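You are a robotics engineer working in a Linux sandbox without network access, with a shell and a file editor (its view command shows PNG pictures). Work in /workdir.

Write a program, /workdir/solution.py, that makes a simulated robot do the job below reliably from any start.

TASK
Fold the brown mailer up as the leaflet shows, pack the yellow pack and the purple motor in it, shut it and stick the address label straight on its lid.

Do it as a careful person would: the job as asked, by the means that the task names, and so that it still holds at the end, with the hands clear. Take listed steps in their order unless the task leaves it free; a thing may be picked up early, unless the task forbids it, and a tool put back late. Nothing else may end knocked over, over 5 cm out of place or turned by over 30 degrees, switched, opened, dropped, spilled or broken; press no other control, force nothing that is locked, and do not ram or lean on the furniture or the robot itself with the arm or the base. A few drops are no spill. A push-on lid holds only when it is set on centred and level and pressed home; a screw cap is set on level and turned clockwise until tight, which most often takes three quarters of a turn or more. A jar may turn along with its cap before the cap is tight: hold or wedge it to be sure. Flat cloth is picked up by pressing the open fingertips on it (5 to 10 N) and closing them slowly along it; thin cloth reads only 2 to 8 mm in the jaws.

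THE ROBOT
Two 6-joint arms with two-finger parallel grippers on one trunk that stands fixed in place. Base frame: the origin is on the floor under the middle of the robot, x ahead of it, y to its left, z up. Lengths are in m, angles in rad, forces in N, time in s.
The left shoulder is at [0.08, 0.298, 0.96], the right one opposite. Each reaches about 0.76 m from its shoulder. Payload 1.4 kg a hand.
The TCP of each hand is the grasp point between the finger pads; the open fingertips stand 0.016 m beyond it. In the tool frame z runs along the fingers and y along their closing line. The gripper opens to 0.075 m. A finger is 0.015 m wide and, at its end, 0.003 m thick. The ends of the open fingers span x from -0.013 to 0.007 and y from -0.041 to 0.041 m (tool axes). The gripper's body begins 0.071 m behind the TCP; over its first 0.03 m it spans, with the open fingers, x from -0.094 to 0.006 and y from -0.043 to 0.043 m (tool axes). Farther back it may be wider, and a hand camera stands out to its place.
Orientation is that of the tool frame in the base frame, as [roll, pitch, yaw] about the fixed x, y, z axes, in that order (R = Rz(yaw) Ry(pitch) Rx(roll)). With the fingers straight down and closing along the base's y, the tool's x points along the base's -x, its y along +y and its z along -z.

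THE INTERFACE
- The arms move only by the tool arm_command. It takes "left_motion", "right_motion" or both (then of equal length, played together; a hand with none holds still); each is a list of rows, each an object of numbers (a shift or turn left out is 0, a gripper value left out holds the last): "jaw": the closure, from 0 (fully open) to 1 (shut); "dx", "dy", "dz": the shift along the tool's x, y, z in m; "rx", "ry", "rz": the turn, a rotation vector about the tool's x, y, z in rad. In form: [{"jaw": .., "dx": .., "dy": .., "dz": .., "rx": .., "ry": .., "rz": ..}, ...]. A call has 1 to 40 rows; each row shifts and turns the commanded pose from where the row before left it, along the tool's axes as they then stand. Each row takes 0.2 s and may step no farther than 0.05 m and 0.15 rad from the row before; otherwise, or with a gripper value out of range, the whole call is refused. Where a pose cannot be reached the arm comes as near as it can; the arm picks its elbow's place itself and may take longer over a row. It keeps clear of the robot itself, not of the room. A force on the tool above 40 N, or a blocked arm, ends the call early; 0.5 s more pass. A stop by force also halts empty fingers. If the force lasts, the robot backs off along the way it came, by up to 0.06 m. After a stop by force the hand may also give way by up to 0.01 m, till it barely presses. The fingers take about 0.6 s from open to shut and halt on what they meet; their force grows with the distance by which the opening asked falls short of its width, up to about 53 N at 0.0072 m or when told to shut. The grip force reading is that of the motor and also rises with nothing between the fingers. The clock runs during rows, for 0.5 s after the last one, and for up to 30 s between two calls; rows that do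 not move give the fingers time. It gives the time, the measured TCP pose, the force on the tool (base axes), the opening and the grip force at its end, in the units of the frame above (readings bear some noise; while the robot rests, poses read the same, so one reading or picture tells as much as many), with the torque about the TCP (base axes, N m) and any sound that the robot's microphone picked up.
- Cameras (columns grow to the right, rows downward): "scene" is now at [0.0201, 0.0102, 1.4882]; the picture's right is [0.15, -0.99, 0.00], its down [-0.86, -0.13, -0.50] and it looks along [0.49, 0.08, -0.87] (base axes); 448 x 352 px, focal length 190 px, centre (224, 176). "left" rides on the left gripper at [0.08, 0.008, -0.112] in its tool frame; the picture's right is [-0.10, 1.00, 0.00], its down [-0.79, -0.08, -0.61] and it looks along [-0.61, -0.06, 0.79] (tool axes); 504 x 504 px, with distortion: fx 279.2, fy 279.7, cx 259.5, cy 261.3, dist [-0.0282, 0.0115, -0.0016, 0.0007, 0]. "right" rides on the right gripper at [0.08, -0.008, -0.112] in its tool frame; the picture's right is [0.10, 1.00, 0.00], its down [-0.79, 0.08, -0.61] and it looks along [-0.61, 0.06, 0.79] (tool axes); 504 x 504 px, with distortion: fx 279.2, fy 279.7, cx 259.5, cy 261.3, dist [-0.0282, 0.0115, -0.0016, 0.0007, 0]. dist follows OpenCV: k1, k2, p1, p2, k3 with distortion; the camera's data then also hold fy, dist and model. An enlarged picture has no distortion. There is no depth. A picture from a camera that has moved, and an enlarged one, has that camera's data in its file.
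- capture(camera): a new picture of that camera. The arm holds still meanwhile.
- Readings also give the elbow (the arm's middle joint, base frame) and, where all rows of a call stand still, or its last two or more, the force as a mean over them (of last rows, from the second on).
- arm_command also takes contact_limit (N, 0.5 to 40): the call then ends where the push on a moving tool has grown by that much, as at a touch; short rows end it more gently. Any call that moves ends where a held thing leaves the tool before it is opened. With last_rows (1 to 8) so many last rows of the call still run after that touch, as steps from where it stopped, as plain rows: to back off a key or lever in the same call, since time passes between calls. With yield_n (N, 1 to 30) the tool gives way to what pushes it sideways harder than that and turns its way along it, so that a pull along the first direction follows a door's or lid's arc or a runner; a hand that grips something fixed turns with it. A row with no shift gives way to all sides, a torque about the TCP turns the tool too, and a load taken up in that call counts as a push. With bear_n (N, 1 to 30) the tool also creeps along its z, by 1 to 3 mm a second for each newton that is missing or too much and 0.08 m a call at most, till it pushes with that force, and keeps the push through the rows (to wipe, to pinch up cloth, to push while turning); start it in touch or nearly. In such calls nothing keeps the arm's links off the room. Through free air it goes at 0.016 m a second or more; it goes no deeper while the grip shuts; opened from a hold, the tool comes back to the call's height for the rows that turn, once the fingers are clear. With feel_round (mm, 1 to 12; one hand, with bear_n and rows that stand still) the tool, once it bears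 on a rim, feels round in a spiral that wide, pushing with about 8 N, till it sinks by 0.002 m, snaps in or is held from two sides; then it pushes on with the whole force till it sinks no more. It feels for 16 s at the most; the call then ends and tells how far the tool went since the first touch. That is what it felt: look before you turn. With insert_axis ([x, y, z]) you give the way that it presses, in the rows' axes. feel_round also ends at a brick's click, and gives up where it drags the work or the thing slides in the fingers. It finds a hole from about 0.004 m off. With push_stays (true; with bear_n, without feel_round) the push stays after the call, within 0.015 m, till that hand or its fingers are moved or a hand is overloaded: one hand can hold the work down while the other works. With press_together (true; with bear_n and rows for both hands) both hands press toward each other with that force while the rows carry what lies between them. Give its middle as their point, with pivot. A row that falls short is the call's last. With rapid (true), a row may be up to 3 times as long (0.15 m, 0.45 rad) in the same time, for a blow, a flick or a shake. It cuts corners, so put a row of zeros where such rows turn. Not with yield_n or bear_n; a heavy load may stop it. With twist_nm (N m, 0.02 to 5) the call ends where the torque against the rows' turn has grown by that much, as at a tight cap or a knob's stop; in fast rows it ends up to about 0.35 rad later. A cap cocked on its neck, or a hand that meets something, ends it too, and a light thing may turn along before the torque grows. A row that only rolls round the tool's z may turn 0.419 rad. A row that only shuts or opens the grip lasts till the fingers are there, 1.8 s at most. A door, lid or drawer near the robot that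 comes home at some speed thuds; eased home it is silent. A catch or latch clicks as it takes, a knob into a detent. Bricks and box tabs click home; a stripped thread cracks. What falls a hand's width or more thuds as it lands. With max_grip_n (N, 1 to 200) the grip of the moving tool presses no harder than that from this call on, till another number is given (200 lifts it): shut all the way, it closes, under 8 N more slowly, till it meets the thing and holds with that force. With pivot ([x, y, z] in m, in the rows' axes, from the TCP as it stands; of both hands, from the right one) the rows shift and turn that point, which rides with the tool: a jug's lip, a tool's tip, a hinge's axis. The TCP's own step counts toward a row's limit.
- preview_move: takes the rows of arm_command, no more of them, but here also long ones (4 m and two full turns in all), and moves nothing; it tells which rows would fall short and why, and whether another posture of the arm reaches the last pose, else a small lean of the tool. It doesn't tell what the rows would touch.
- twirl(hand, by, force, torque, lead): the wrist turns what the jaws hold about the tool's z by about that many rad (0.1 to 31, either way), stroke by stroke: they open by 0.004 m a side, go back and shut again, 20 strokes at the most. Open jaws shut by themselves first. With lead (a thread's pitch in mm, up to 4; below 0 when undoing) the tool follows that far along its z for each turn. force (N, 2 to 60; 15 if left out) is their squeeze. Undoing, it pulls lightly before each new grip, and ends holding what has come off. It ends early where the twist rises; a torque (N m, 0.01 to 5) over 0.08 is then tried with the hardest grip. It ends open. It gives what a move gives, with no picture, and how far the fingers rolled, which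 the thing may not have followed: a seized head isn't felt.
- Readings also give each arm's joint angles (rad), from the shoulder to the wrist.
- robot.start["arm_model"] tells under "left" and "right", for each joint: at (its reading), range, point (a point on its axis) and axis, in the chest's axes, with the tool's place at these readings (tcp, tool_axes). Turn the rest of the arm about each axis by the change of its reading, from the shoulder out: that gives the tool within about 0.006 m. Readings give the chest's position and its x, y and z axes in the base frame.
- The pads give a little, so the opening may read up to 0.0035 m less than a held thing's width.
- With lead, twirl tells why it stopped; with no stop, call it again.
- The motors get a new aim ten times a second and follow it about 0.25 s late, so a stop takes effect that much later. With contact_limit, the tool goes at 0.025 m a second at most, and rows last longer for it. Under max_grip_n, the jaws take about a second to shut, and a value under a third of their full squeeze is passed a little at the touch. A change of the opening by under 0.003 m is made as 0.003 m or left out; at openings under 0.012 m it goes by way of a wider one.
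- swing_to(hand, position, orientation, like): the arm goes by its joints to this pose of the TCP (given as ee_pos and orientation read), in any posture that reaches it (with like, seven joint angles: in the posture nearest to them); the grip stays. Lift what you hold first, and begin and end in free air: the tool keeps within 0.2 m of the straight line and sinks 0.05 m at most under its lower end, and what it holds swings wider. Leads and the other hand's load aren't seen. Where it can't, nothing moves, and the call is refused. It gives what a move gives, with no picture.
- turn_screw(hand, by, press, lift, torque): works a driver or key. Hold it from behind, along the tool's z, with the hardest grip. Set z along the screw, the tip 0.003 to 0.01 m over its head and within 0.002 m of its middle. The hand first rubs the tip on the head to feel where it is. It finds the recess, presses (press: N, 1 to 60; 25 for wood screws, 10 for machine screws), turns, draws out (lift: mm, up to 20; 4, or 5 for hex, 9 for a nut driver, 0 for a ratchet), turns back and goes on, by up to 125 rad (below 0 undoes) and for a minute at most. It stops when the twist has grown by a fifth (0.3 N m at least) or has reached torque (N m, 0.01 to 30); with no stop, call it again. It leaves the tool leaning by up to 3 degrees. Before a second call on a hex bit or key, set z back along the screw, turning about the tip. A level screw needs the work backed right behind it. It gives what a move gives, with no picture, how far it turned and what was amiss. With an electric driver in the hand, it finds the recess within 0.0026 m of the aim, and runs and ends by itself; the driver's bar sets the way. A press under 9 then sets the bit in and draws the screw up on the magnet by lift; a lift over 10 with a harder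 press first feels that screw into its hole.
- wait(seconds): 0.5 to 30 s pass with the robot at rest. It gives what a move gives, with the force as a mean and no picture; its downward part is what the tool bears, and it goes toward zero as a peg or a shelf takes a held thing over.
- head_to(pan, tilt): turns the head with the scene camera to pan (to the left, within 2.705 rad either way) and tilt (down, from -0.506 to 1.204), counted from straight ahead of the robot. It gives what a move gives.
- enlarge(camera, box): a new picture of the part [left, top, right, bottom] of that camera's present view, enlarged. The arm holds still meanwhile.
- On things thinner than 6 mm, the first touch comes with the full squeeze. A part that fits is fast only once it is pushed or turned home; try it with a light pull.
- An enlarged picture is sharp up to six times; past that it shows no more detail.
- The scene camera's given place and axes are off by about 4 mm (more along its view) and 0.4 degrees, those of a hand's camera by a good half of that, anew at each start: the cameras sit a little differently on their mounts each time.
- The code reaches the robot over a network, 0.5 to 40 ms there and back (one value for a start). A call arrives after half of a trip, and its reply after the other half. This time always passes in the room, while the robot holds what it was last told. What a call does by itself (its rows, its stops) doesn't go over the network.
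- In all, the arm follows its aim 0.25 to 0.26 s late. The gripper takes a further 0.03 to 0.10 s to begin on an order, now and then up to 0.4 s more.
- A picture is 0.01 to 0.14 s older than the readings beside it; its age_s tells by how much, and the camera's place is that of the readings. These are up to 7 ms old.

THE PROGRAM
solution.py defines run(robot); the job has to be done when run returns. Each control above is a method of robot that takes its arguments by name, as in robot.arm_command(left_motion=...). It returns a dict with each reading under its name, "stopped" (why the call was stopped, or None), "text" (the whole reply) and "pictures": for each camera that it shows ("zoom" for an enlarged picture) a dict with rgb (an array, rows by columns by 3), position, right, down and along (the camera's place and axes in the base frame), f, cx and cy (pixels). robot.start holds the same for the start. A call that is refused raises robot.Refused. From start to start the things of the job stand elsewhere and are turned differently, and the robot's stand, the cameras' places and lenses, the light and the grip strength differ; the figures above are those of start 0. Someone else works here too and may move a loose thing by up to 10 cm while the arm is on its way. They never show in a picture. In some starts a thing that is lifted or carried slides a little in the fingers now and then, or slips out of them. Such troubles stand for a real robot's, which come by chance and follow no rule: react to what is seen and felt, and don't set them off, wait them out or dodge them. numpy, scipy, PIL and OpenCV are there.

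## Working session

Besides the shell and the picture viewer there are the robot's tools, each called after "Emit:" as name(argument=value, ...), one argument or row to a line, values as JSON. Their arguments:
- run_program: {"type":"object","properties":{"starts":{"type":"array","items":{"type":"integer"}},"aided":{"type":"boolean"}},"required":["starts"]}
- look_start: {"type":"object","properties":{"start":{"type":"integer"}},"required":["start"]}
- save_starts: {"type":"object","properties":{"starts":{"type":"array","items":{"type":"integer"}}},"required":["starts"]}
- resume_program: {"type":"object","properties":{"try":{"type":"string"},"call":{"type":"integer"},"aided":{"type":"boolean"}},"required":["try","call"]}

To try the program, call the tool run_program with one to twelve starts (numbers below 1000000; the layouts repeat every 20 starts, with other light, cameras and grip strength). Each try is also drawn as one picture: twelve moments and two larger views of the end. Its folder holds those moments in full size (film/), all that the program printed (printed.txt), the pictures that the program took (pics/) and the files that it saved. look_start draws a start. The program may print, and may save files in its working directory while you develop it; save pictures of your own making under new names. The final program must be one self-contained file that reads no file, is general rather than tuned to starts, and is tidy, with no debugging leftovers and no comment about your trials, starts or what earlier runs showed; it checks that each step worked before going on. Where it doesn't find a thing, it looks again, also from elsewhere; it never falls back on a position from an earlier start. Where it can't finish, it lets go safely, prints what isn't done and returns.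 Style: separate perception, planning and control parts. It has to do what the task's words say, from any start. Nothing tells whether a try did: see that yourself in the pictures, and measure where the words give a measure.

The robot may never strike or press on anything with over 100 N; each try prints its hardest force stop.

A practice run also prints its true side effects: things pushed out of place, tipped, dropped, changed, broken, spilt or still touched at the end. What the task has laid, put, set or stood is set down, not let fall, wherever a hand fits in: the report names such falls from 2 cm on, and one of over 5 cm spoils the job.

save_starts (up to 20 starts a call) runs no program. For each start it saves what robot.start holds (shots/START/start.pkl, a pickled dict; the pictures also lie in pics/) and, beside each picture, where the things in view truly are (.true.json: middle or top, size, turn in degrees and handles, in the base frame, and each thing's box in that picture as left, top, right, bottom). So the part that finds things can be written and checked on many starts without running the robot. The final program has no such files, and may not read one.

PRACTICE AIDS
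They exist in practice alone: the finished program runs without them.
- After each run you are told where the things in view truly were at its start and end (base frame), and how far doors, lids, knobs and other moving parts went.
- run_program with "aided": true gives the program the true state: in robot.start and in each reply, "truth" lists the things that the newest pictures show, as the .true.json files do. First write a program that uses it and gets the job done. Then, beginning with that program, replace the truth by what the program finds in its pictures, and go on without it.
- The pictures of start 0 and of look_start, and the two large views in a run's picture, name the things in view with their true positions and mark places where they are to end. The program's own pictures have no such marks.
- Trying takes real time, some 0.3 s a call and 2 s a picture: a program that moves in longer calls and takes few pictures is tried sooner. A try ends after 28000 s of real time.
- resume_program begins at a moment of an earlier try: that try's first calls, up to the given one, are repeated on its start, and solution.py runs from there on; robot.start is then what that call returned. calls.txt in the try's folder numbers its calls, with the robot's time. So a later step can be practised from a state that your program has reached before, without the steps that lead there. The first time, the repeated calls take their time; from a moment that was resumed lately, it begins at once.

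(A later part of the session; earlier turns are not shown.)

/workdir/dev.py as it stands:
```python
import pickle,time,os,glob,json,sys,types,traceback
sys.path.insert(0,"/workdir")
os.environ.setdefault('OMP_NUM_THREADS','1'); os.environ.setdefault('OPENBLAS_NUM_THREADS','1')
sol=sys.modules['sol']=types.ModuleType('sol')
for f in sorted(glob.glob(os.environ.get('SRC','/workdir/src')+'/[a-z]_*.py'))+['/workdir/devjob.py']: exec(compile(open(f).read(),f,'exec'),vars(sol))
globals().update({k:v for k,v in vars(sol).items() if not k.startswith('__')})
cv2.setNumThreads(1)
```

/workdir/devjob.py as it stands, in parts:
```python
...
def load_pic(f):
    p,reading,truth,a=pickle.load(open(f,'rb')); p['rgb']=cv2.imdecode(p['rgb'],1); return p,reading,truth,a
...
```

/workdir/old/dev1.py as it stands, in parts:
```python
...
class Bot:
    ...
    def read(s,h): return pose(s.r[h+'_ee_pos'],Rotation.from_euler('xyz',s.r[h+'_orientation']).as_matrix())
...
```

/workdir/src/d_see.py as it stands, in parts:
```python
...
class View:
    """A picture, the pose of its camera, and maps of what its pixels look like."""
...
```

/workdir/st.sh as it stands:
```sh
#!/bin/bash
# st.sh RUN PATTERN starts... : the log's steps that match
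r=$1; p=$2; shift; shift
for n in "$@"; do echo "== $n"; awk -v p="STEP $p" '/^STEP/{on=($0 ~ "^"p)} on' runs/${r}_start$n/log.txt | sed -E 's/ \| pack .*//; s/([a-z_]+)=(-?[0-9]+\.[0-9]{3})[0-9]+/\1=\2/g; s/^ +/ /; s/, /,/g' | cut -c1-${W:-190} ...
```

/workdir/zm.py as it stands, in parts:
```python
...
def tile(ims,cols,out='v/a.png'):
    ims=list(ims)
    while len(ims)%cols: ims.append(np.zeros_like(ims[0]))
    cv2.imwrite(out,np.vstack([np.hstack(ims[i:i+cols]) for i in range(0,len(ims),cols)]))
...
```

```bash
cd /workdir && sed -n 1,148p src/a_geom.py | grep -n "^def \|^class " | cut -c1-140; grep -n -A8 "^def aim" src/a_geom.py; grep -n "^def \|^class \|^[A-Z_]* *=" src/d_see.py | cut -c1-160
```

```text
20:class Trouble(Exception):
24:class NoRoom(Trouble):
28:class Postponed(Trouble):
35:def other_than(hand):
39:def unit(v):
44:def cross(a, b):
48:def rot(turn):
54:def rotvec(R):
62:def dot(a, b):
66:def vec(x, y, z):
70:def turned(R, v):
74:def pose(p=(0, 0, 0), R=np.eye(3)):
81:def twist(x):
86:def twist_of(T):
90:def inv(T):
95:def apply(T, P):
103:def turn_about(point, turn):
108:def shifted(T, d):
112:def blend(A, B, s, point=(0, 0, 0)):
118:def axes(z, x=None, y=None):
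126:def wrap(a):
130:def yaw_of(T):
134:def sin(degrees):
138:def cos(degrees):
142:def aim(heading, tilt, roll):
142:def aim(heading, tilt, roll):
143-    """Tool axes, fingers down: the tool's x toward `roll`, then the tips swung toward `heading` (degrees)."""
144-    upright = np.stack([vec(cos(roll), sin(roll), 0), vec(sin(roll), -cos(roll), 0), vec(0, 0, -1 + 0 * roll)], -1)
145-    return rot(vec(sin(heading) * rad(tilt), -cos(heading) * rad(tilt), 0)) @ upright
146-
147-
148-DOWN = aim(0, 0, 180)
6:class View:
44:def paint(shape, polygons):
52:def sample(image, pixels):
60:FOLDS = list(HINGES)[1:]
63:def edge_samples(gap=0.008):
77:PANEL_CORNERS = {name: np.c_[outline, np.zeros(len(outline))] for name, outline in OUTLINES.items()}
80:class Outline:
149:def fit_edges(view, placed, spread, reaches):
173:STATE = ["x", "y", "yaw", "tip"] + FOLDS
174:SIDE_PARTS = ("outer", "top", "inner")
175:TIPPINGS = [(tip, back) for back in range(0, 61, 3) for tip in (0, back)]      # it lies on its base or on its lid
176:SIDE_SHAPES = [(0, 0, 0), (25, 0, 5), (45, 10, 10), (48, 35, 20), (51, 52, 62), (70, 60, 70), (90, 70, 108), (90, 90, 90)]
179:def state_of(scene):
184:def mailer_at(states, floor):
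189:def mailer_mask(view, scene, names=HINGES):
193:def varied(state, names, values):
200:def centred(view, states, floor):
214:def fit_blank(view, placed, spread, reach):
222:def follow_mailer(view, scene, doubt):
270:def block(low, high):
274:SIZES = {"pack": np.array([0.056, 0.04, 0.026]), "motor": np.array([0.072, 0.066, 0.036]), "feeder": np.array([0.12, 0.142, 0.076])}
275:MOTOR_BODY = np.array([(0.023 * cos(a) - 0.013, 0.023 * sin(a), z) for a in range(0, 360, 20) for z in (-0.018, 0.002)])
276:MOTOR_PLUG = block((0.01, -0.013, -0.012), (0.028, 0.013, 0))
277:LABEL = block((-0.03, -0.04, 0), (0.03, 0.04, 0))
278:LABEL_ON_FEEDER = pose([0, -0.031, 0.037])
279:FEEDER_BODY = block((-0.06, -0.016, -0.075), (0.06, 0.102, 0))
282:def blobs(mask, least):
288:def closed(mask, size):
292:def find_board(view, z):
301:def fit_shape(view, parts, middle, yaws):
323:def find_item(view, name, scene):
346:def find_label(view, z, over, on_feeder=True):
```

```bash
cd /workdir && sed -n 1,58p src/d_see.py; sed -n 268,356p src/d_see.py; cat zm.py vt.py | head -50
```

```text
# ======================================================================================
# Perception: pictures
# ======================================================================================
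class View:
    """A picture, the pose of its camera, and maps of what its pixels look like."""

    def __init__(self, picture):
        turn = np.column_stack([picture[axis] for axis in ("right", "down", "along")])
        self.T = pose(picture["position"], Rotation.from_matrix(turn).as_matrix())
        self.focal = np.array([picture["f"], picture.get("fy", picture["f"])])
        self.centre, self.distortion = np.array([picture["cx"], picture["cy"]]) - 0.5, picture.get("dist")
        self.rgb = cv2.GaussianBlur(picture["rgb"].astype(np.float32), (0, 0), 0.6)
        self.size = np.array(self.rgb.shape[1::-1])
        r, g, b = cv2.split(self.rgb)
        self.light = np.log(cv2.morphologyEx(r, cv2.MORPH_OPEN, np.ones((3, 3))) + 15)
        total = r + g + b + 30
        self.yellow = (1.5 * g - b - 0.5 * r > 0.11 * total) & (r > g)
        self.purple = (0.8 * r + 0.2 * b - g > 0.022 * total) & (b - g > 0.05 * total)
        self.white = (np.minimum(r, b) > 0.8 * self.rgb.max(-1)) & (g > 1.35 * np.median(g))
        self.card = np.clip(8 * (2 * r - g - b) / total, -1, 1) * ~(self.yellow | self.purple)      # -1 on the board
        self.green = (self.card < -0.8) & (g > 1.04 * b)

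    def pixels(self, P):
        P = apply(inv(self.T), P)
        x, y = np.moveaxis(P[..., :2] / np.maximum(P[..., 2:], 0.01), -1, 0)
        if self.distortion is not None:
            k1, k2, p1, p2, _ = self.distortion
            r = np.minimum(x * x + y * y, 4)
            gain = 1 + k1 * r + k2 * r * r + 2 * (p1 * y + p2 * x)
            x, y = x * gain + p2 * r, y * gain + p1 * r
        return np.stack([x, y], -1) * self.focal + self.centre

    def shows(self, pixels, margin=3):
        return ((pixels > margin) & (pixels < self.size - 1 - margin)).all(-1)

    def on_level(self, pixels, z):
        """Where the rays of these pixels meet a level plane."""
        ray = turned(self.T[:3, :3], vec(*np.moveaxis((pixels - self.centre) / self.focal, -1, 0), 1))
        return self.T[:3, 3] + ray * (z - self.T[2, 3]) / ray[..., 2:]


def paint(shape, polygons):
    """An image in which convex polygons are filled with their numbers, from one on."""
    image = np.zeros(shape, np.uint8)
    for number, corners in enumerate(polygons, 1):
        cv2.fillConvexPoly(image, cv2.convexHull(np.int32(corners * 8)), number, cv2.LINE_8, 3)
    return image


def sample(image, pixels):
    flat = np.float32(pixels).reshape(-1, pixels.shape[-2], 2)
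    return cv2.remap(image, flat, None, cv2.INTER_LINEAR, borderMode=cv2.BORDER_REPLICATE).reshape(pixels.shape[:-1])


# ======================================================================================
# Perception: the mailer's pose and fold angles
# Perception: the board, the goods and the label
# ======================================================================================
def block(low, high):
    return np.array(np.meshgrid(*zip(low, high))).reshape(3, -1).T


SIZES = {"pack": np.array([0.056, 0.04, 0.026]), "motor": np.array([0.072, 0.066, 0.036]), "feeder": np.array([0.12, 0.142, 0.076])}
MOTOR_BODY = np.array([(0.023 * cos(a) - 0.013, 0.023 * sin(a), z) for a in range(0, 360, 20) for z in (-0.018, 0.002)])
MOTOR_PLUG = block((0.01, -0.013, -0.012), (0.028, 0.013, 0))
LABEL = block((-0.03, -0.04, 0), (0.03, 0.04, 0))
LABEL_ON_FEEDER = pose([0, -0.031, 0.037])
FEEDER_BODY = block((-0.06, -0.016, -0.075), (0.06, 0.102, 0))


def blobs(mask, least):
    """The pixels of each patch of a mask that is large enough, the largest first."""
    _, numbers, stats, _ = cv2.connectedComponentsWithStats(np.uint8(mask))
    return [np.argwhere(numbers == k)[:, ::-1] for k in np.argsort(-stats[:, 4]) if k and stats[k, 4] >= least]


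def closed(mask, size):
    return cv2.morphologyEx(np.uint8(mask), cv2.MORPH_CLOSE, cv2.getStructuringElement(cv2.MORPH_ELLIPSE, (int(size) | 1,) * 2)) > 0


def find_board(view, z):
    """The corners of the green board, or None."""
    found = blobs(cv2.morphologyEx(np.uint8(view.green), cv2.MORPH_OPEN, np.ones((5, 5))), 2000)
    if not found:
        return None
    P = view.on_level(np.vstack([pixels for pixels in found if len(pixels) > 0.2 * len(found[0])]), z)
    return np.c_[cv2.boxPoints(cv2.minAreaRect(np.float32(P[:, :2]))), [z] * 4]


def fit_shape(view, parts, middle, yaws):
    """The level pose at which the parts of a thing, each corners and a map of the pixels that speak for them, fit best,
    and how well (up to 1). The search starts with the first part at this middle."""
    def poses(values):
        return pose(vec(*values.T[:2], middle[2]), rot(vec(0, 0, rad(values[:, 2])))) @ pose(-parts[0][0].mean(0))

    def tally(T):
        masks = [(paint(image.shape, [view.pixels(apply(T, corners))]), image) for corners, image in parts]
        return np.sum([np.array([cv2.mean(image, mask)[0], 1]) * cv2.countNonZero(mask) for mask, image in masks], 0)

    def best(values):
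        score = np.array([tally(T)[0] for T in poses(values)])
        return values[np.argmax(score)]

    found = best(np.array([(*middle[:2], yaw) for yaw in yaws]))
    for step in np.vstack([np.diag([0.002, 0.002, 5]) * size for size in (1, 0.5, 0.25, 0.15)]):
        found = best(found + np.outer([0, -1, 1, -2, 2, -3, 3], step))
    T = poses(found[None])[0]
    score, area = tally(T)
    return T, score / max(area, 1)


def find_item(view, name, scene):
    """The pose of the pack or the motor on the board or in the mailer, or None."""
    per_metre = view.focal[0] / (view.T[2, 3] - scene.floor)
    colour = (view.yellow if name == "pack" else view.purple) & view.bench & ~view.hidden
    pixels = np.argwhere(colour)[:, ::-1]
    _, _, _, densest = cv2.minMaxLoc(cv2.blur(np.float32(colour), (int(0.04 * per_metre),) * 2))
    places = view.on_level(np.vstack([densest, pixels]), scene.floor)
    pixels = pixels[np.linalg.norm(places[1:] - places[0], axis=1) < 0.06]
    if len(pixels) < ((0.02 if name == "pack" else 0.009) * per_metre) ** 2:
        return None
    corners = block(-SIZES[name] / 2, SIZES[name] / 2) if name == "pack" else MOTOR_BODY
    middle = view.on_level((pixels.min(0) + pixels.max(0)) / 2, scene.floor + (SIZES[name][2] - CARD) / 2 + corners[:, 2].mean())
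    middle = middle + CARD * Z * (scene.off_mailer(middle[None])[0] < 0)
    before = [part for part, T in scene.raised.items() if apply(inv(T), middle)[2] * apply(inv(T), view.T[:3, 3])[2] < 0]
    against = np.float32(np.abs(view.card) > 0.7) * ~mailer_mask(view, scene, before)
    body = paint(colour.shape, [pixels]) > 0
    parts = [(corners, np.where(body, 1, -against))]
    if name == "motor":
        parts.append((MOTOR_PLUG, np.where(view.white & ~body, 1, -against)))
    T, fit = fit_shape(view, parts, middle, range(0, 360, 10))
    return T if fit > 0.3 else None


def find_label(view, z, over, on_feeder=True):
    """The pose of the label, which lies at this height over an area, or None."""
    per_metre = view.focal[0] / (view.T[2, 3] - z)
    white = closed(view.white, 0.012 * per_metre)
    parts = [(LABEL, np.float32(2 * white - 1))]
    if on_feeder:
        parts.append((FEEDER_BODY, np.float32(np.where(view.green, -0.3, 0.3) * ~white)))
    middles = [view.on_level(pixels.mean(0), z) for pixels in blobs(white, (0.035 * per_metre) ** 2)]
    found = [fit_shape(view, parts, middle, range(0, 360, 15)) for middle in middles if beyond(over[:, :2], middle) < 0.02]
    T, fit = max(found, key=lambda pair: pair[1], default=(None, 0))
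    return T if fit > 0.2 else None
import sys,pickle,cv2,numpy as np
def tile(ims,cols,out='v/a.png'):
    ims=list(ims)
    while len(ims)%cols: ims.append(np.zeros_like(ims[0]))
    cv2.imwrite(out,np.vstack([np.hstack(ims[i:i+cols]) for i in range(0,len(ims),cols)]))
if __name__=='__main__':
    ims=[]
    for a in sys.argv[1:]:
        r,k=a.split('/'); import glob
        p=pickle.load(open(glob.glob(f'runs/{r}*/z_{k}.pkl')[0],'rb'))[0]; im=p['rgb'][...,::-1].copy(); cv2.putText(im,a,(4,14),0,.5,(0,0,255)); ims.append(im)
    tile(ims,3)
exec(open('/workdir/dev.py').read())
from zm import tile
def draw(view,box,angles,k=2,res=None):
    o=Outline(view,box[None],np.array([[angles.get(n,0) for n in FOLDS]],float)).trace(); im=cv2.resize(np.uint8(view.rgb[...,::-1]),None,fx=k,fy=k,interpolation=cv2.INTER_CUBIC)
    for i in np.flatnonzero(o.shown[0]):
        p=(o.middle[0,i]+abs(o.face[0,i])*o.out[0,i]+.5)*k-.5; cv2.circle(im,tuple(np.int32(p*16).tolist()),16,(255,0,255) if EDGE_CUT[i] else (255,255,0),-1,cv2.LINE_AA,4)
    return im
def zp(a):
    r,k=a.split('/'); return pickle.load(open(glob.glob(f'/workdir/runs/{r}*/z_{k}.pkl')[0],'rb'))
```

```bash
cd /workdir && cat > t2.py <<'E'
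exec(open('/workdir/dev.py').read())
from zm import tile
ims=[]
for f in ['runs/076_start0/p_443.pkl','runs/076_start2/p_499.pkl']:
    p,r,t,a=load_pic(f); ims.append(p['rgb'])
    for x in t:
        if 'label' in x['name'] or x['name']=='brown mailer' or x['name'].endswith(' lid'): print(x)
tile(ims,2)
E
python t2.py
```

```text
{'name': 'brown mailer', 'centre': [0.459, 0.034, 0.75], 'size': [0.166, 0.103, 0.003], 'yaw': -84.0, 'tilt': 0, 'foot_top_z': [0.749, 0.752]}
{'name': 'address label', 'centre': [0.466, 0.025, 0.815], 'size': [0.06, 0.08, 0.0], 'yaw': -83.0, 'tilt': 3, 'foot_top_z': [0.813, 0.817]}
{'name': 'label feeder', 'centre': [0.454, -0.26, 0.786], 'size': [0.12, 0.118, 0.075], 'yaw': -90.0, 'tilt': 0, 'foot_top_z': [0.749, 0.824]}
{'name': 'brown mailer', 'centre': [0.457, -0.018, 0.75], 'size': [0.166, 0.103, 0.003], 'yaw': -95.0, 'tilt': 0, 'foot_top_z': [0.749, 0.752]}
{'name': 'address label', 'centre': [0.458, -0.029, 0.815], 'size': [0.06, 0.08, 0.0], 'yaw': -94.0, 'tilt': 3, 'foot_top_z': [0.813, 0.817]}
{'name': 'label feeder', 'centre': [0.459, -0.242, 0.786], 'size': [0.12, 0.118, 0.075], 'yaw': -90.0, 'tilt': 0, 'foot_top_z': [0.749, 0.824]}
```

View /workdir/v/a.png

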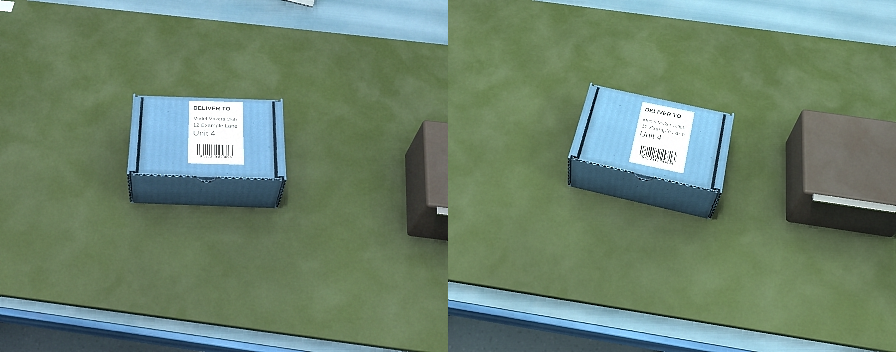

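```bash
cd /workdir && for n in 14 15 18; do echo "== $n"; awk '/^STEP/{on=($0 ~ "^STEP pack")} on' runs/076_start$n/log.txt | sed -E 's/\| [0-9]+ -?[0-9]+ -?[0-9.]+ front.*wing[LR]=[0-9-]+$//; s/front=.*inner[LR]=[0-9!()]+//; s/([a-z_]+)=(-?[0-9]+\.[0-9]{3})[0-9]+/\1=\2/g; s/^ +/ /; s/, /,/g' | grep -v '^ [0-9]' | cut -c1-190 | head -32; done
```

```text
== 14
STEP pack pack try 0 call 292 t=716
 plan move the mailer right u=0.028 skew=0.007 flip=-0.492 room 19 cost 2 4s 
 TROUBLE Postponed 
 look p305 475 13 -90.6  wingR=79  | pack 555 305 168 (2 -2 -4) motor 441 330 102 (3 2 2) feeder 507 -329 -90 (-3 1 -1)
STEP pack pack try 0 call 306 t=739
 close p307 pack 554 305 172 (1 -2 -1) motor 441 330 102 (3 2 2) feeder 507 -329 -90 (-3 1 -1)
 plan move the pack left quarter=0.598 tilt=32.9 lean=-0.000 turn=0 about=0.535 room 4 cost 20 3s 
 confirm 0.06 p311
 look p328 476 13 -90.5  wingR=79  | packIN 39 4 94 (-1 1 2) motor 441 330 101 (3 2 1) feeder 507 -329 -90 (-3 1 -1)
STEP pack motor try 0 call 329 t=776
 close p330 packIN 39 4 94 (-1 1 2) motor 441 329 100 (2 1 -1) feeder 507 -329 -90 (-3 1 -1)
 plan move the motor left quarter=2.96 tilt=-6.38 lean=0.002 turn=-22 about=-0.445 room -6 cost 73 2s 
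 close p331 packIN 39 4 94 (-1 1 2) motor 441 329 100 (2 1 -1) feeder 507 -329 -90 (-3 1 -1)
 plan move the motor left quarter=3.54 tilt=0.002 lean=-0.001 turn=-0.076 about=-0.554 room 18 cost 0 2s 
 confirm 0.06 p335
 look p349 476 13 -90.5  wingR=79  | packIN 39 5 93 (-0 1 1) motor 385 347 -89 (3 -1 1) feeder 507 -329 -90 (-3 1 -1)
STEP pack motor try 1 call 350 t=808
 close p351 packIN 39 5 93 (-0 1 1) motor 384 347 -90 (2 -1 0) feeder 507 -329 -90 (-3 1 -1)
 plan move the motor left quarter=3.98 tilt=-6.41 lean=0.037 turn=-22 about=-0.178 room -6 cost 76 3s 
 close p352 packIN 39 5 93 (-0 1 1) motor 384 347 -90 (2 -1 0) feeder 507 -329 -90 (-3 1 -1)
 plan move the motor left quarter=3.36 tilt=-0.001 lean=0.006 turn=-0.008 about=0.761 room 18 cost 0 2s 
 confirm 0.08 p356
 look p372 476 13 -90.6  wingR=79  | packIN 39 4 93 (-1 1 1) motor 387 353 -90 (5 -2 -1) feeder 507 -328 -88 (-3 3 2)
STEP pack motor try 2 call 373 t=837
 close p374 packIN 39 4 93 (-1 1 1) motor 386 353 -90 (3 -2 -1) feeder 507 -328 -88 (-3 3 2)
 plan move the motor left quarter=3.41 tilt=-6.4 lean=-0.017 turn=-22 about=0.181 room -6 cost 75 2s 
 close p375 packIN 39 4 93 (-1 1 1) motor 386 353 -90 (3 -2 -1) feeder 507 -328 -88 (-3 3 2)
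 plan move the motor left quarter=2.44 tilt=-0.16 lean=-0.006 turn=-0.038 about=0.437 room 18 cost 0 2s 
 confirm 0.10 p379
 look p397 475 13 -90.5  wingR=79  | packIN 39 4 92 (-1 1 0) motor 388 353 -90 (4 -1 -4) feeder 507 -328 -88 (-3 3 2)
STEP pack motor try 3 call 398 t=866
STOP ('pack',('motor',)) t=866 cpu=243
== 15
STEP pack pack try 0 call 292 t=672
 plan move the mailer left u=0.028 skew=-0.023 flip=0.004 room 19 cost 4 4s 
 TROUBLE Postponed 
 look p305 472 60 -89.9   | pack 527 367 70 (-1 -1 0) motor 461 468 160 (-1 0 5) feeder 395 -215 -91 (-1 0 -1)
STEP pack pack try 0 call 306 t=697
 close p307 pack 528 367 69 (-1 -1 -1) motor 461 468 160 (-1 0 5) feeder 395 -215 -91 (-1 0 -1)
 plan move the pack left quarter=3.99 tilt=32.9 lean=6.67 turn=0 about=-0.791 room 4 cost 19 3s 
 confirm 0.05 p311
 look p327 472 60 -90.0   | packIN 36 3 95 (-1 1 0) motor 461 468 160 (-1 0 5) feeder 395 -215 -91 (-1 0 -1)
STEP pack motor try 0 call 328 t=736
 close p329 packIN 36 3 95 (-1 1 0) motor 461 467 156 (-0 -1 1) feeder 395 -215 -91 (-1 0 -1)
 plan move the motor left quarter=0.748 tilt=32.4 lean=-0.000 turn=-20.9 about=-0.101 room 1 cost 52 2s 
 confirm 0.63 p333
 TROUBLE Postponed the motor has been moved
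 look p339 472 60 -90.0   | packIN 36 3 95 (-1 1 0) motor 461 468 160 (-1 0 5) feeder 395 -215 -91 (-1 0 -1)
STEP pack motor try 0 call 340 t=749
 close p341 packIN 36 3 95 (-1 1 0) motor 461 467 154 (-0 -1 -1) feeder 395 -215 -91 (-1 0 -1)
 plan move the motor left quarter=0.72 tilt=32.4 lean=9.23e-05 turn=-20.9 about=-0.042 room 1 cost 51 2s 
 confirm 0.60 p345
 TROUBLE Postponed the motor has been moved
 look p351 472 60 -90.0   | packIN 36 3 95 (-1 1 0) motor 461 468 160 (-1 0 5) feeder 395 -215 -91 (-2 0 -1)
STEP pack motor try 0 call 352 t=764
 close p353 packIN 36 3 95 (-1 1 0) motor 461 467 155 (0 -1 0) feeder 395 -215 -91 (-2 0 -1)
 plan move the motor left quarter=1.23 tilt=32.4 lean=0.000 turn=-20.9 about=-0.032 room 1 cost 51 2s 
 confirm 0.59 p357
 TROUBLE Postponed the motor has been moved
 look p363 472 60 -90.1   | packIN 36 4 95 (-1 1 0) motor 461 468 160 (-1 0 5) feeder 395 -215 -91 (-1 0 -1)
STEP pack motor try 0 call 364 t=779
 close p365 packIN 36 4 95 (-1 1 0) motor 461 467 154 (-0 -1 -1) feeder 395 -215 -91 (-1 0 -1)
 plan move the motor left quarter=1.92 tilt=32.4 lean=-0.001 turn=-20.9 about=-0.111 room 1 cost 51 2s 
 confirm 0.60 p369
 TROUBLE Postponed the motor has been moved
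== 18
STEP pack pack try 0 call 333 t=824
 plan move the mailer right u=0.028 skew=1.52 flip=-0.111 room 19 cost 2 3s 
 TROUBLE Postponed 
 look p346 470 24 -89.3  wingR=84  | pack 657 128 132 (3 -2 0) motor 432 281 -165 (0 -3 2) feeder 489 -374 -91 (-2 1 -2)
STEP pack pack try 0 call 347 t=850
 close p348 pack 653 127 132 (-1 -2 0) motor 432 281 -165 (0 -3 2) feeder 489 -374 -91 (-2 1 -2)
 plan move the pack left quarter=0.745 tilt=41 lean=8.83e-05 turn=0 about=0.702 room 2 cost 26 2s 
 confirm 0.07 p352
 look p370 470 24 -89.1  wingR=84  | packIN 39 3 90 (-0 -0 0) motor 432 281 -165 (0 -3 2) feeder 488 -374 -90 (-3 1 -0)
STEP pack motor try 0 call 371 t=889
 close p372 packIN 39 3 90 (-0 -0 0) motor 433 281 -165 (1 -3 2) feeder 488 -374 -90 (-3 1 -0)
 plan move the motor left quarter=0.789 tilt=29.4 lean=0.005 turn=-22 about=-0.86 room 2 cost 70 2s 
 confirm 0.63 p376
 TROUBLE Postponed the motor has been moved
 look p382 469 24 -89.1  wingR=84  | packIN 39 3 88 (-0 -0 -1) motor 432 281 -165 (0 -3 2) feeder 488 -373 -90 (-2 2 -0)
STEP pack motor try 0 call 383 t=902
 close p384 packIN 39 3 88 (-0 -0 -1) motor 433 281 -166 (1 -3 0) feeder 488 -373 -90 (-2 2 -0)
 plan move the motor left quarter=0.202 tilt=29.4 lean=0.002 turn=-22 about=0.287 room 1 cost 71 2s 
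 confirm 0.62 p388
 TROUBLE Postponed the motor has been moved
 look p394 470 24 -89.1  wingR=84  | packIN 39 3 89 (-0 -0 -0) motor 432 281 -165 (0 -3 2) feeder 488 -373 -90 (-2 2 -0)
STEP pack motor try 0 call 395 t=919
 close p396 packIN 39 3 89 (-0 -0 -0) motor 433 281 -166 (1 -3 0) feeder 488 -373 -90 (-2 2 -0)
 plan move the motor left quarter=0 tilt=29.4 lean=-0.002 turn=-22 about=1 room 1 cost 72 2s 
 confirm 0.62 p400
 TROUBLE Postponed the motor has been moved
 look p406 470 24 -89.1  wingR=84  | packIN 39 3 89 (-0 -0 -0) motor 432 282 -167 (0 -2 -1) feeder 489 -374 -91 (-2 1 -1)
STEP pack motor try 0 call 407 t=936
 close p408 packIN 39 3 89 (-0 -0 -0) motor 433 281 -166 (1 -3 0) feeder 489 -374 -91 (-2 1 -1)
 plan move the motor left quarter=0.823 tilt=29.4 lean=0.000 turn=-22 about=1 room 1 cost 72 2s 
 confirm 0.59 p412
 TROUBLE Postponed the motor has been moved
```

```bash
cd /workdir && cat > t2.py <<'E'
exec(open('/workdir/dev.py').read())
from zm import tile
ims=[]
for f in ['runs/076_start15/p_333.pkl','runs/076_start18/p_376.pkl','runs/076_start14/p_335.pkl']:
    p,r,t,a=load_pic(f); v=View(p); im=p['rgb'][...,::-1].copy(); ims.append(im)
for f in ['runs/076_start15/p_333.pkl','runs/076_start18/p_376.pkl','runs/076_start14/p_335.pkl']:
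    p,r,t,a=load_pic(f); v=View(p); im=np.uint8(np.dstack([v.white,v.yellow,v.purple]))*255; ims.append(im)
tile([cv2.resize(i,None,fx=.7,fy=.7) for i in ims],3)
E
python t2.py; grep -n "wingR=" runs/076_start14/log.txt | head -3 | cut -c1-220; grep -n "STEP" runs/076_start14/log.txt | sed -n 4,12p;  grep -n "wingR=" runs/076_start18/log.txt | head -3 | cut -c1-220;  grep -n "STEP" runs/076_start18/log.txt | sed -n 4,14p
```

```text
34:     23 c105 r o0 e[0, 3, 0] F[1, 1, 1] l o72 e[-2, 2, -4] F[0, 0, -1] | 521 -15 -87.0 front=84 back=45 wingR=25
38:     3 c111 r o0 e[1, -3, 1] F[-1, 0, 0] l o72 e[-2, 6, -3] F[-2, -1, 21] | 521 -15 -87.0 front=84 back=45 wingR=25
39:     13 c112 r o0 e[-5, 0, 5] F[3, 2, 16] l o72 e[-3, 6, -3] F[-1, -1, 21] | 520 -15 -87.0 front=84 back=142 beR=-8 wingR=26
36:STEP crease_back try 1 call 108 t=250
45:STEP set_back_wall 68 try 0 call 123 t=307
53:STEP fold_ear back L try 0 call 135 t=337
61:STEP fold_ear back R try 0 call 147 t=371
71:STEP fold_ear back R try 0 call 161 t=408
79:STEP fold_ear front L try 0 call 173 t=446
87:STEP fold_ear front R try 0 call 185 t=474
95:STEP set_back_wall 87 try 0 call 197 t=504
103:STEP roll_side L try 0 call 209 t=535
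34:     23 c103 r o0 e[2, 1, 0] F[1, 1, -1] l o72 e[0, 2, -4] F[2, 0, 0] | 509 -61 -89.0 front=85 back=38 feL=-7 wingL=-6 wingR=32
39:     3 c109 r o0 e[-2, 2, 2] F[-1, 0, 1] l o72 e[1, 4, -2] F[2, 0, 22] | 509 -61 -89.0 front=85 back=38 feL=-7 wingR=32
40:     13 c110 r o0 e[-6, -1, 5] F[5, 2, 13] l o72 e[1, 4, -2] F[3, -1, 23] | 507 -62 -89.0 front=84 back=141 beL=-7 feR=-7 beR=-7 wingR=29
36:STEP crease_back try 1 call 106 t=240
46:STEP set_back_wall 68 try 0 call 120 t=306
54:STEP fold_ear back L try 0 call 132 t=334
62:STEP set_back_wall 68 try 1 call 144 t=366
70:STEP fold_ear back L try 1 call 156 t=397
78:STEP fold_ear back R try 0 call 168 t=430
88:STEP fold_ear back R try 0 call 182 t=473
96:STEP fold_ear front L try 0 call 194 t=510
104:STEP fold_ear front R try 0 call 206 t=537
112:STEP set_back_wall 87 try 0 call 218 t=568
120:STEP set_back_wall 87 try 1 call 230 t=597
```

View /workdir/v/a.png

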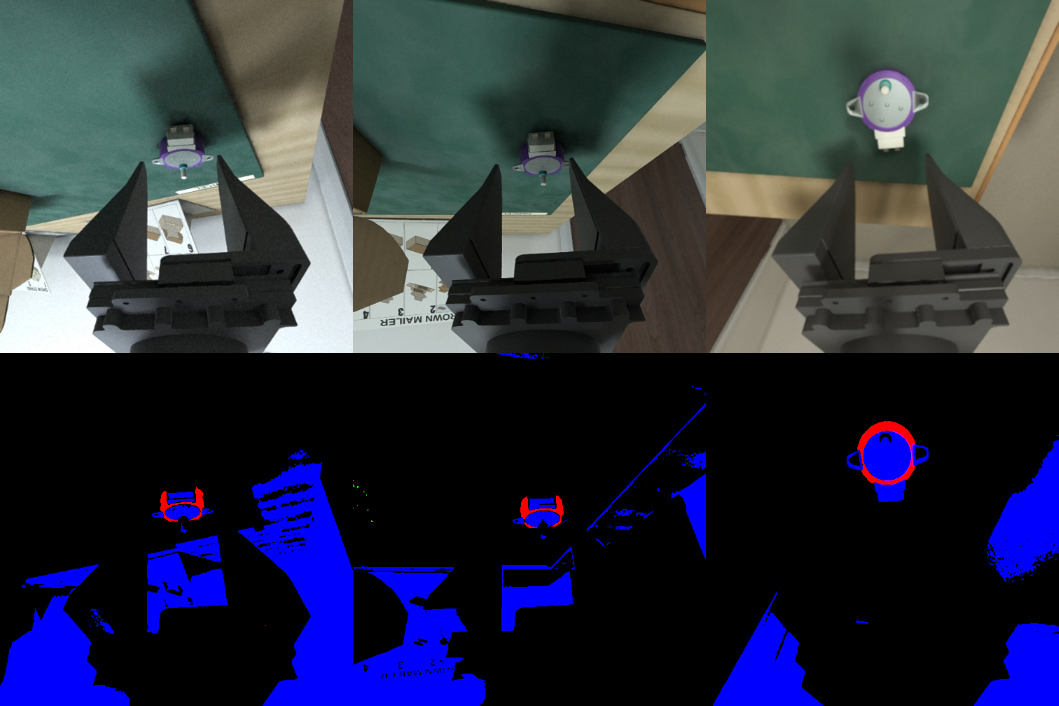

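```bash
cd /workdir && for n in 0 2 4 12 14 15 16 18 19; do awk '/^STEP/{on=($0 ~ "^STEP crease_back")} on' runs/076_start$n/log.txt | grep -E "plan fold the back|^ +13 " | grep -v ELSEW | sed -E 's/ +plan fold the back wall//; s/hold_u.*last_heading/lh/; s/([a-z_]+)=(-?[0-9]+\.[0-9]{3})[0-9]+/\1=\2/g; s/^ +13 .*\|/   ->/; s/first_/f/g; s/last_/l/g' | sed "s/^/$n/" | cut -c1-170; done; sed -n 5,45p src/c_box.py
```

```text
0 left fu=0.057 lu=0.046 fv=0.165 lv=0.191 follow=0.186 lh=-19 ltilt=5.06 lroll=-43 room 14 cost 47 11s 
0   -> 448 91 -70.0 front=82 back=142 lid=13 feL=-6 beL=-9 beR=-9
2 left fu=0.052 lu=0.003 fv=0.189 lv=0.169 follow=0.264 lh=316 ltilt=28.4 lroll=206 room -13 cost 537 8s 
2 left fu=0.055 lu=0 fv=0.189 lv=0.179 follow=0.026 lh=341 ltilt=13.1 lroll=256 room 6 cost 73 10s 
2   -> 472 -1 -27.0 front=83 back=142 lid=6 beL=-7 beR=-7
4 right fu=0.095 lu=0.032 fv=0.184 lv=0.2 follow=0 lh=171 ltilt=48.4 lroll=-38.5 room 14 cost 48 7s 
4   -> 451 191 -83.0 front=82 back=140 beL=-6 beR=-6 wingR=9
12 right fu=0.050 lu=0.044 fv=0.182 lv=0.198 follow=0.396 lh=195 ltilt=32.4 lroll=-79.8 room 17 cost 40 7s 
12   -> 413 30 -92.0 front=85 back=141 beL=-7 feR=-6 beR=-7
14 right fu=0.089 lu=0.060 fv=0.183 lv=0.197 follow=0.191 lh=125 ltilt=11.1 lroll=-28.2 room 10 cost 57 11s 
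14   -> 520 -15 -87.0 front=84 back=59
14 right fu=0.082 lu=0.062 fv=0.184 lv=0.199 follow=0.093 lh=131 ltilt=16.2 lroll=-44.8 room 16 cost 50 10s 
14   -> 520 -15 -87.0 front=84 back=142 beR=-8 wingR=26
15 right fu=0.082 lu=0.052 fv=0.177 lv=0.197 follow=0.451 lh=166 ltilt=48.6 lroll=-32.8 room 13 cost 51 10s 
15   -> 425 171 -105.0 front=85 back=140 beL=-6 beR=-6
16 right fu=0.091 lu=0.056 fv=0.19 lv=0.186 follow=0.037 lh=127 ltilt=41.1 lroll=-86.5 room 9 cost 68 11s 
16   -> 520 169 -90.0 front=84 back=52
16 right fu=0.076 lu=0.054 fv=0.173 lv=0.19 follow=0 lh=159 ltilt=45.1 lroll=-106 room 9 cost 60 11s 
16   -> 520 169 -90.0 front=84 back=141 beL=-7 beR=-7 wingR=10
18 right fu=0.083 lu=0.050 fv=0.186 lv=0.197 follow=0.155 lh=150 ltilt=0 lroll=-133 room 11 cost 50 9s 
18   -> 508 -61 -89.0 front=85 back=38 feL=-7 feR=-7
18 right fu=0.085 lu=0.043 fv=0.174 lv=0.195 follow=0.131 lh=145 ltilt=8.53 lroll=-34.6 room 10 cost 51 8s 
18   -> 507 -62 -89.0 front=84 back=141 beL=-7 feR=-7 beR=-7 wingR=29
19 right fu=0.095 lu=0.059 fv=0.172 lv=0.19 follow=0.011 lh=164 ltilt=39.2 lroll=-76 room 11 cost 59 12s 
19   -> 442 -88 -72.0 front=84 back=141 beR=-7
# ======================================================================================
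CARD = 0.003
BACK_CREASE = np.array([0, 0.0515, 0])
HINGES = {"base": None, "front": ("base", (0, -0.0515, 0), -X), "back": ("base", (0, 0.0515, 0), X),
          "lid": ("back", (0, 0.1165, 0), X), "tuck": ("lid", (0, 0.216, 0), X)}


def both_halves(half):
    return np.array(half + [(-u, v) for u, v in half[::-1]])


OUTLINES = {"base": both_halves([(0.083, -0.0515), (0.083, 0.0515)]),
            "front": both_halves([(0.080, -0.1165), (0.080, -0.0515)]),
            "back": both_halves([(0.080, 0.0515), (0.080, 0.1165)]),
            "lid": both_halves([(0.0724, 0.1165), (0.0724, 0.216)]),
            "tuck": both_halves([(0.068, 0.216), (0.067, 0.255), (0.062, 0.269), (0.050, 0.275)])}
EAR = np.array([(0.080, 0.0545), (0.1272, 0.0545), (0.1272, 0.099), (0.103, 0.1135), (0.080, 0.1135)])
for side, tag in ((-1, "L"), (1, "R")):
    for name, parent, crease, outline in (
            ("front_ear", "front", 0.080, EAR * (1, -1)), ("back_ear", "back", 0.080, EAR),
            ("outer", "base", 0.083, [(0.083, -0.053), (0.148, -0.053), (0.148, 0.053), (0.083, 0.053)]),
            ("top", "outer" + tag, 0.148, [(0.148, -0.049), (0.155, -0.049), (0.155, 0.049), (0.148, 0.049)]),
            ("inner", "top" + tag, 0.155, [(0.155, -0.049), (0.2182, -0.0455), (0.2182, 0.0455), (0.155, 0.049)]),
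            ("wing", "lid", 0.0724, [(0.0724, 0.118), (0.095, 0.124), (0.115, 0.140), (0.128, 0.162), (0.128, 0.19),
                                     (0.0724, 0.209)])):
        HINGES[name + tag] = (parent, (side * crease, 0, 0), -side * Y)
        OUTLINES[name + tag] = np.array(outline) * (side, 1)


def fold(name, angle):
    _, point, axis = HINGES[name]
    return turn_about(np.array(point), np.multiply.outer(rad(angle), axis))


def panel_pose(name, angles):
    """Carries points of the flat blank to where they lie on this panel at these fold angles (degrees)."""
    if name == "base":
        return np.eye(4)
    return panel_pose(HINGES[name][0], angles) @ fold(name, angles[name])
```

```bash
cd /workdir && sed -n 61,78p runs/076_start14/log.txt | sed -E 's/ \| pack .*//; s/([a-z_]+)=(-?[0-9]+\.[0-9]{3})[0-9]+/\1=\2/g; s/^ +/ /; s/, /,/g' | cut -c1-220; grep -o "wingR=[0-9]*" runs/076_start14/log.txt | uniq | head -20 | tr '\n' ' '; grep -n "wingR=7" runs/076_start14/log.txt | head -1 | cut -c1-200;  grep -n "wingR=[78]" runs/076_start18/log.txt | head -1 | cut -c1-200; grep -n STEP runs/076_start18/log.txt | sed -n 15,20p;  grep -n STEP runs/076_start14/log.txt | sed -n 12,17p
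```

```text
STEP fold_ear back R try 0 call 147 t=371
 plan fold the back_earR right hold_u=0.028 hold_skew=-27.2 hold_flip=0.369 heading=165 tilt=44.3 roll=-105 last_heading=97.6 last_tilt=48 last_roll=-95.4 turn_at=60.6 v=0.069 room 1 cost 50 7s 
 plan fold the back_earR right hold_u=0.028 hold_skew=-34.4 hold_flip=0.502 heading=168 tilt=52.9 roll=-117 last_heading=98.6 last_tilt=48 last_roll=-102 turn_at=72.8 v=0.071 room 9 cost 19 8s ELSEWHERE 507 35 -88.2 fro
 plan move the mailer left u=0.028 skew=0.002 flip=0.105 room 19 cost 2 2s 
 1 c150 l o26 e[0,-3,5] F[0,-1,0] | 521 -16 -87.0 front=74 back=75 beL=90 beR=-24 wingR=18
 2 c152 l o3 e[1,-2,4] F[-1,0,1] | 521 -16 -87.0 front=74 back=76 beL=90 beR=-24 wingR=18
 7 c153 l o3 e[0,-4,4] F[1,-2,1] | 500 32 -89.0 front=73 back=75 beL=89 beR=-24 wingR=18
 9 c154 l o26 e[0,1,-3] F[2,-2,0] | 500 32 -89.0 front=73 back=75 beL=89 beR=-24 wingR=18
 TROUBLE Postponed 
 look p160 507 32 -88.6 front=73 back=74 beL=90 beR=-23 wingR=18 
STEP fold_ear back R try 0 call 161 t=408
 plan fold the back_earR right hold_u=0.029 hold_skew=-32.5 hold_flip=0.621 heading=169 tilt=52.5 roll=-114 last_heading=98.8 last_tilt=48 last_roll=-106 turn_at=73.4 v=0.071 room 9 cost 17 7s 
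 1 c164 r o0 e[0,-2,0] F[0,-1,0] l o30 e[0,0,2] F[0,1,0] | 500 32 -89.0 front=73 back=75 beL=89 beR=-24 wingR=18
 2 c166 r o0 e[0,-2,0] F[1,1,0] l o3 e[1,0,2] F[0,0,-1] | 502 32 -89.0 front=74 back=76 beL=89 beR=-24 wingR=18
 3 c167 r o0 e[0,-2,0] F[0,1,0] l o3 e[1,1,2] F[-2,2,10] | 501 33 -88.0 front=88 back=76 beL=89 beR=-24 wingR=18
 17 c169 r o0 e[7,1,6] F[-1,-2,1] l o3 e[1,1,1] F[-2,0,12] | 501 34 -88.0 front=88 back=61 beL=89 beR=153 wingR=23
 27 c170 r o0 e[-1,0,-3] F[0,0,-1] l o30 e[4,-4,2] F[1,-1,0] | 501 34 -88.0 front=77 back=70 beL=89 beR=85 wingR=23
 look p172 509 34 -88.1 front=77 back=68 beL=89 beR=85 wingR=22 
wingR=25 wingR=26 wingR=16 wingR=13 wingR=10 wingR=19 wingR=17 wingR=19 wingR=16 wingR=18 wingR=19 wingR=18 wingR=23 wingR=22 wingR=23 wingR=24 wingR=23 wingR=24 wingR=150 wingR=83 169:     1 c295 r o26 e[2, 3, 3] F[0, 0, 0] | 485 -22 -103.0 front=89 back=89 feL=89 outerL=90 topL=90 innerL=89 feR=89 beR=89 outerR=90 topR=90 innerR=89 wingR=78
93:     17 c190 r o0 e[-2, -9, -1] F[-3, -2, 1] l o3 e[1, 1, 0] F[0, 1, 13] | 506 17 -116.0 front=88 back=65 feL=-6 beL=90 feR=-7 beR=143 wingR=74
128:STEP roll_side L try 0 call 242 t=624
151:STEP seat_side L try 0 call 273 t=684
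158:STEP roll_side R try 0 call 282 t=699
168:STEP roll_side R try 0 call 296 t=749
190:STEP seat_side R try 0 call 324 t=807
197:STEP pack pack try 0 call 333 t=824
103:STEP roll_side L try 0 call 209 t=535
113:STEP roll_side L try 0 call 223 t=580
133:STEP seat_side L try 0 call 247 t=632
139:STEP roll_side R try 0 call 256 t=647
161:STEP seat_side R try 0 call 283 t=700
167:STEP pack pack try 0 call 292 t=716
```

```bash
cd /workdir && W=200 ./st.sh 076 'seat_side R' 12 16 | head -30
```

```text
== 12
STEP seat_side R try 0 call 288 t=693
 plan seat the side wall right v=0 tilt=13.9 flip=-0.61 room 18 cost 5 0s 
 1 c291 r o0 e[1,2,4] F[0,0,0] | 452 157 -81.0 front=89 back=89 feR=90 beR=89 outerR=90 topR=82 innerR=98
 2 c293 r o0 e[-3,1,-1] F[-1,1,15] | 452 157 -81.0 front=89 back=89 feR=89 beR=89 outerR=90 topR=90 innerR=89
 4 c294 r o0 e[-2,-1,-6] F[-1,0,-1] | 452 157 -81.0 front=89 back=89 feR=89 beR=89 outerR=90 topR=90 innerR=89
 route right None 0.8s
 route right None 0.8s
 TROUBLE NoRoom no free route for the right hand
 route right None 0.9s
 route right None 0.9s
GAVE UP no free route for the right hand ('seat_side',('R',)) t=710 cpu=221
== 16
STEP seat_side R try 0 call 293 t=758
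 plan seat the side wall right v=0 tilt=20.2 flip=-0.875 room 18 cost 6 0s 
 1 c296 r o0 e[1,-1,4] F[1,0,0] | 448 172 -89.0 front=89 back=89 outerL=90 topL=91 feR=90 beR=89 outerR=90 topR=81 innerR=98 wingR=8
 2 c298 r o0 e[-2,-1,-2] F[0,0,14] | 448 172 -89.0 front=89 back=89 outerL=89 topL=91 feR=89 beR=89 outerR=90 topR=91 innerR=89 wingR=8
 4 c299 r o0 e[-1,-3,-7] F[1,0,-1] | 448 172 -89.0 front=89 back=89 outerL=89 topL=91 feR=89 beR=89 outerR=90 topR=91 innerR=89 wingR=8
 route right None 0.6s
 route right None 0.6s
 TROUBLE NoRoom no free route for the right hand
 route right None 0.3s
 route right None 0.3s
GAVE UP no free route for the right hand ('seat_side',('R',)) t=775 cpu=253
```

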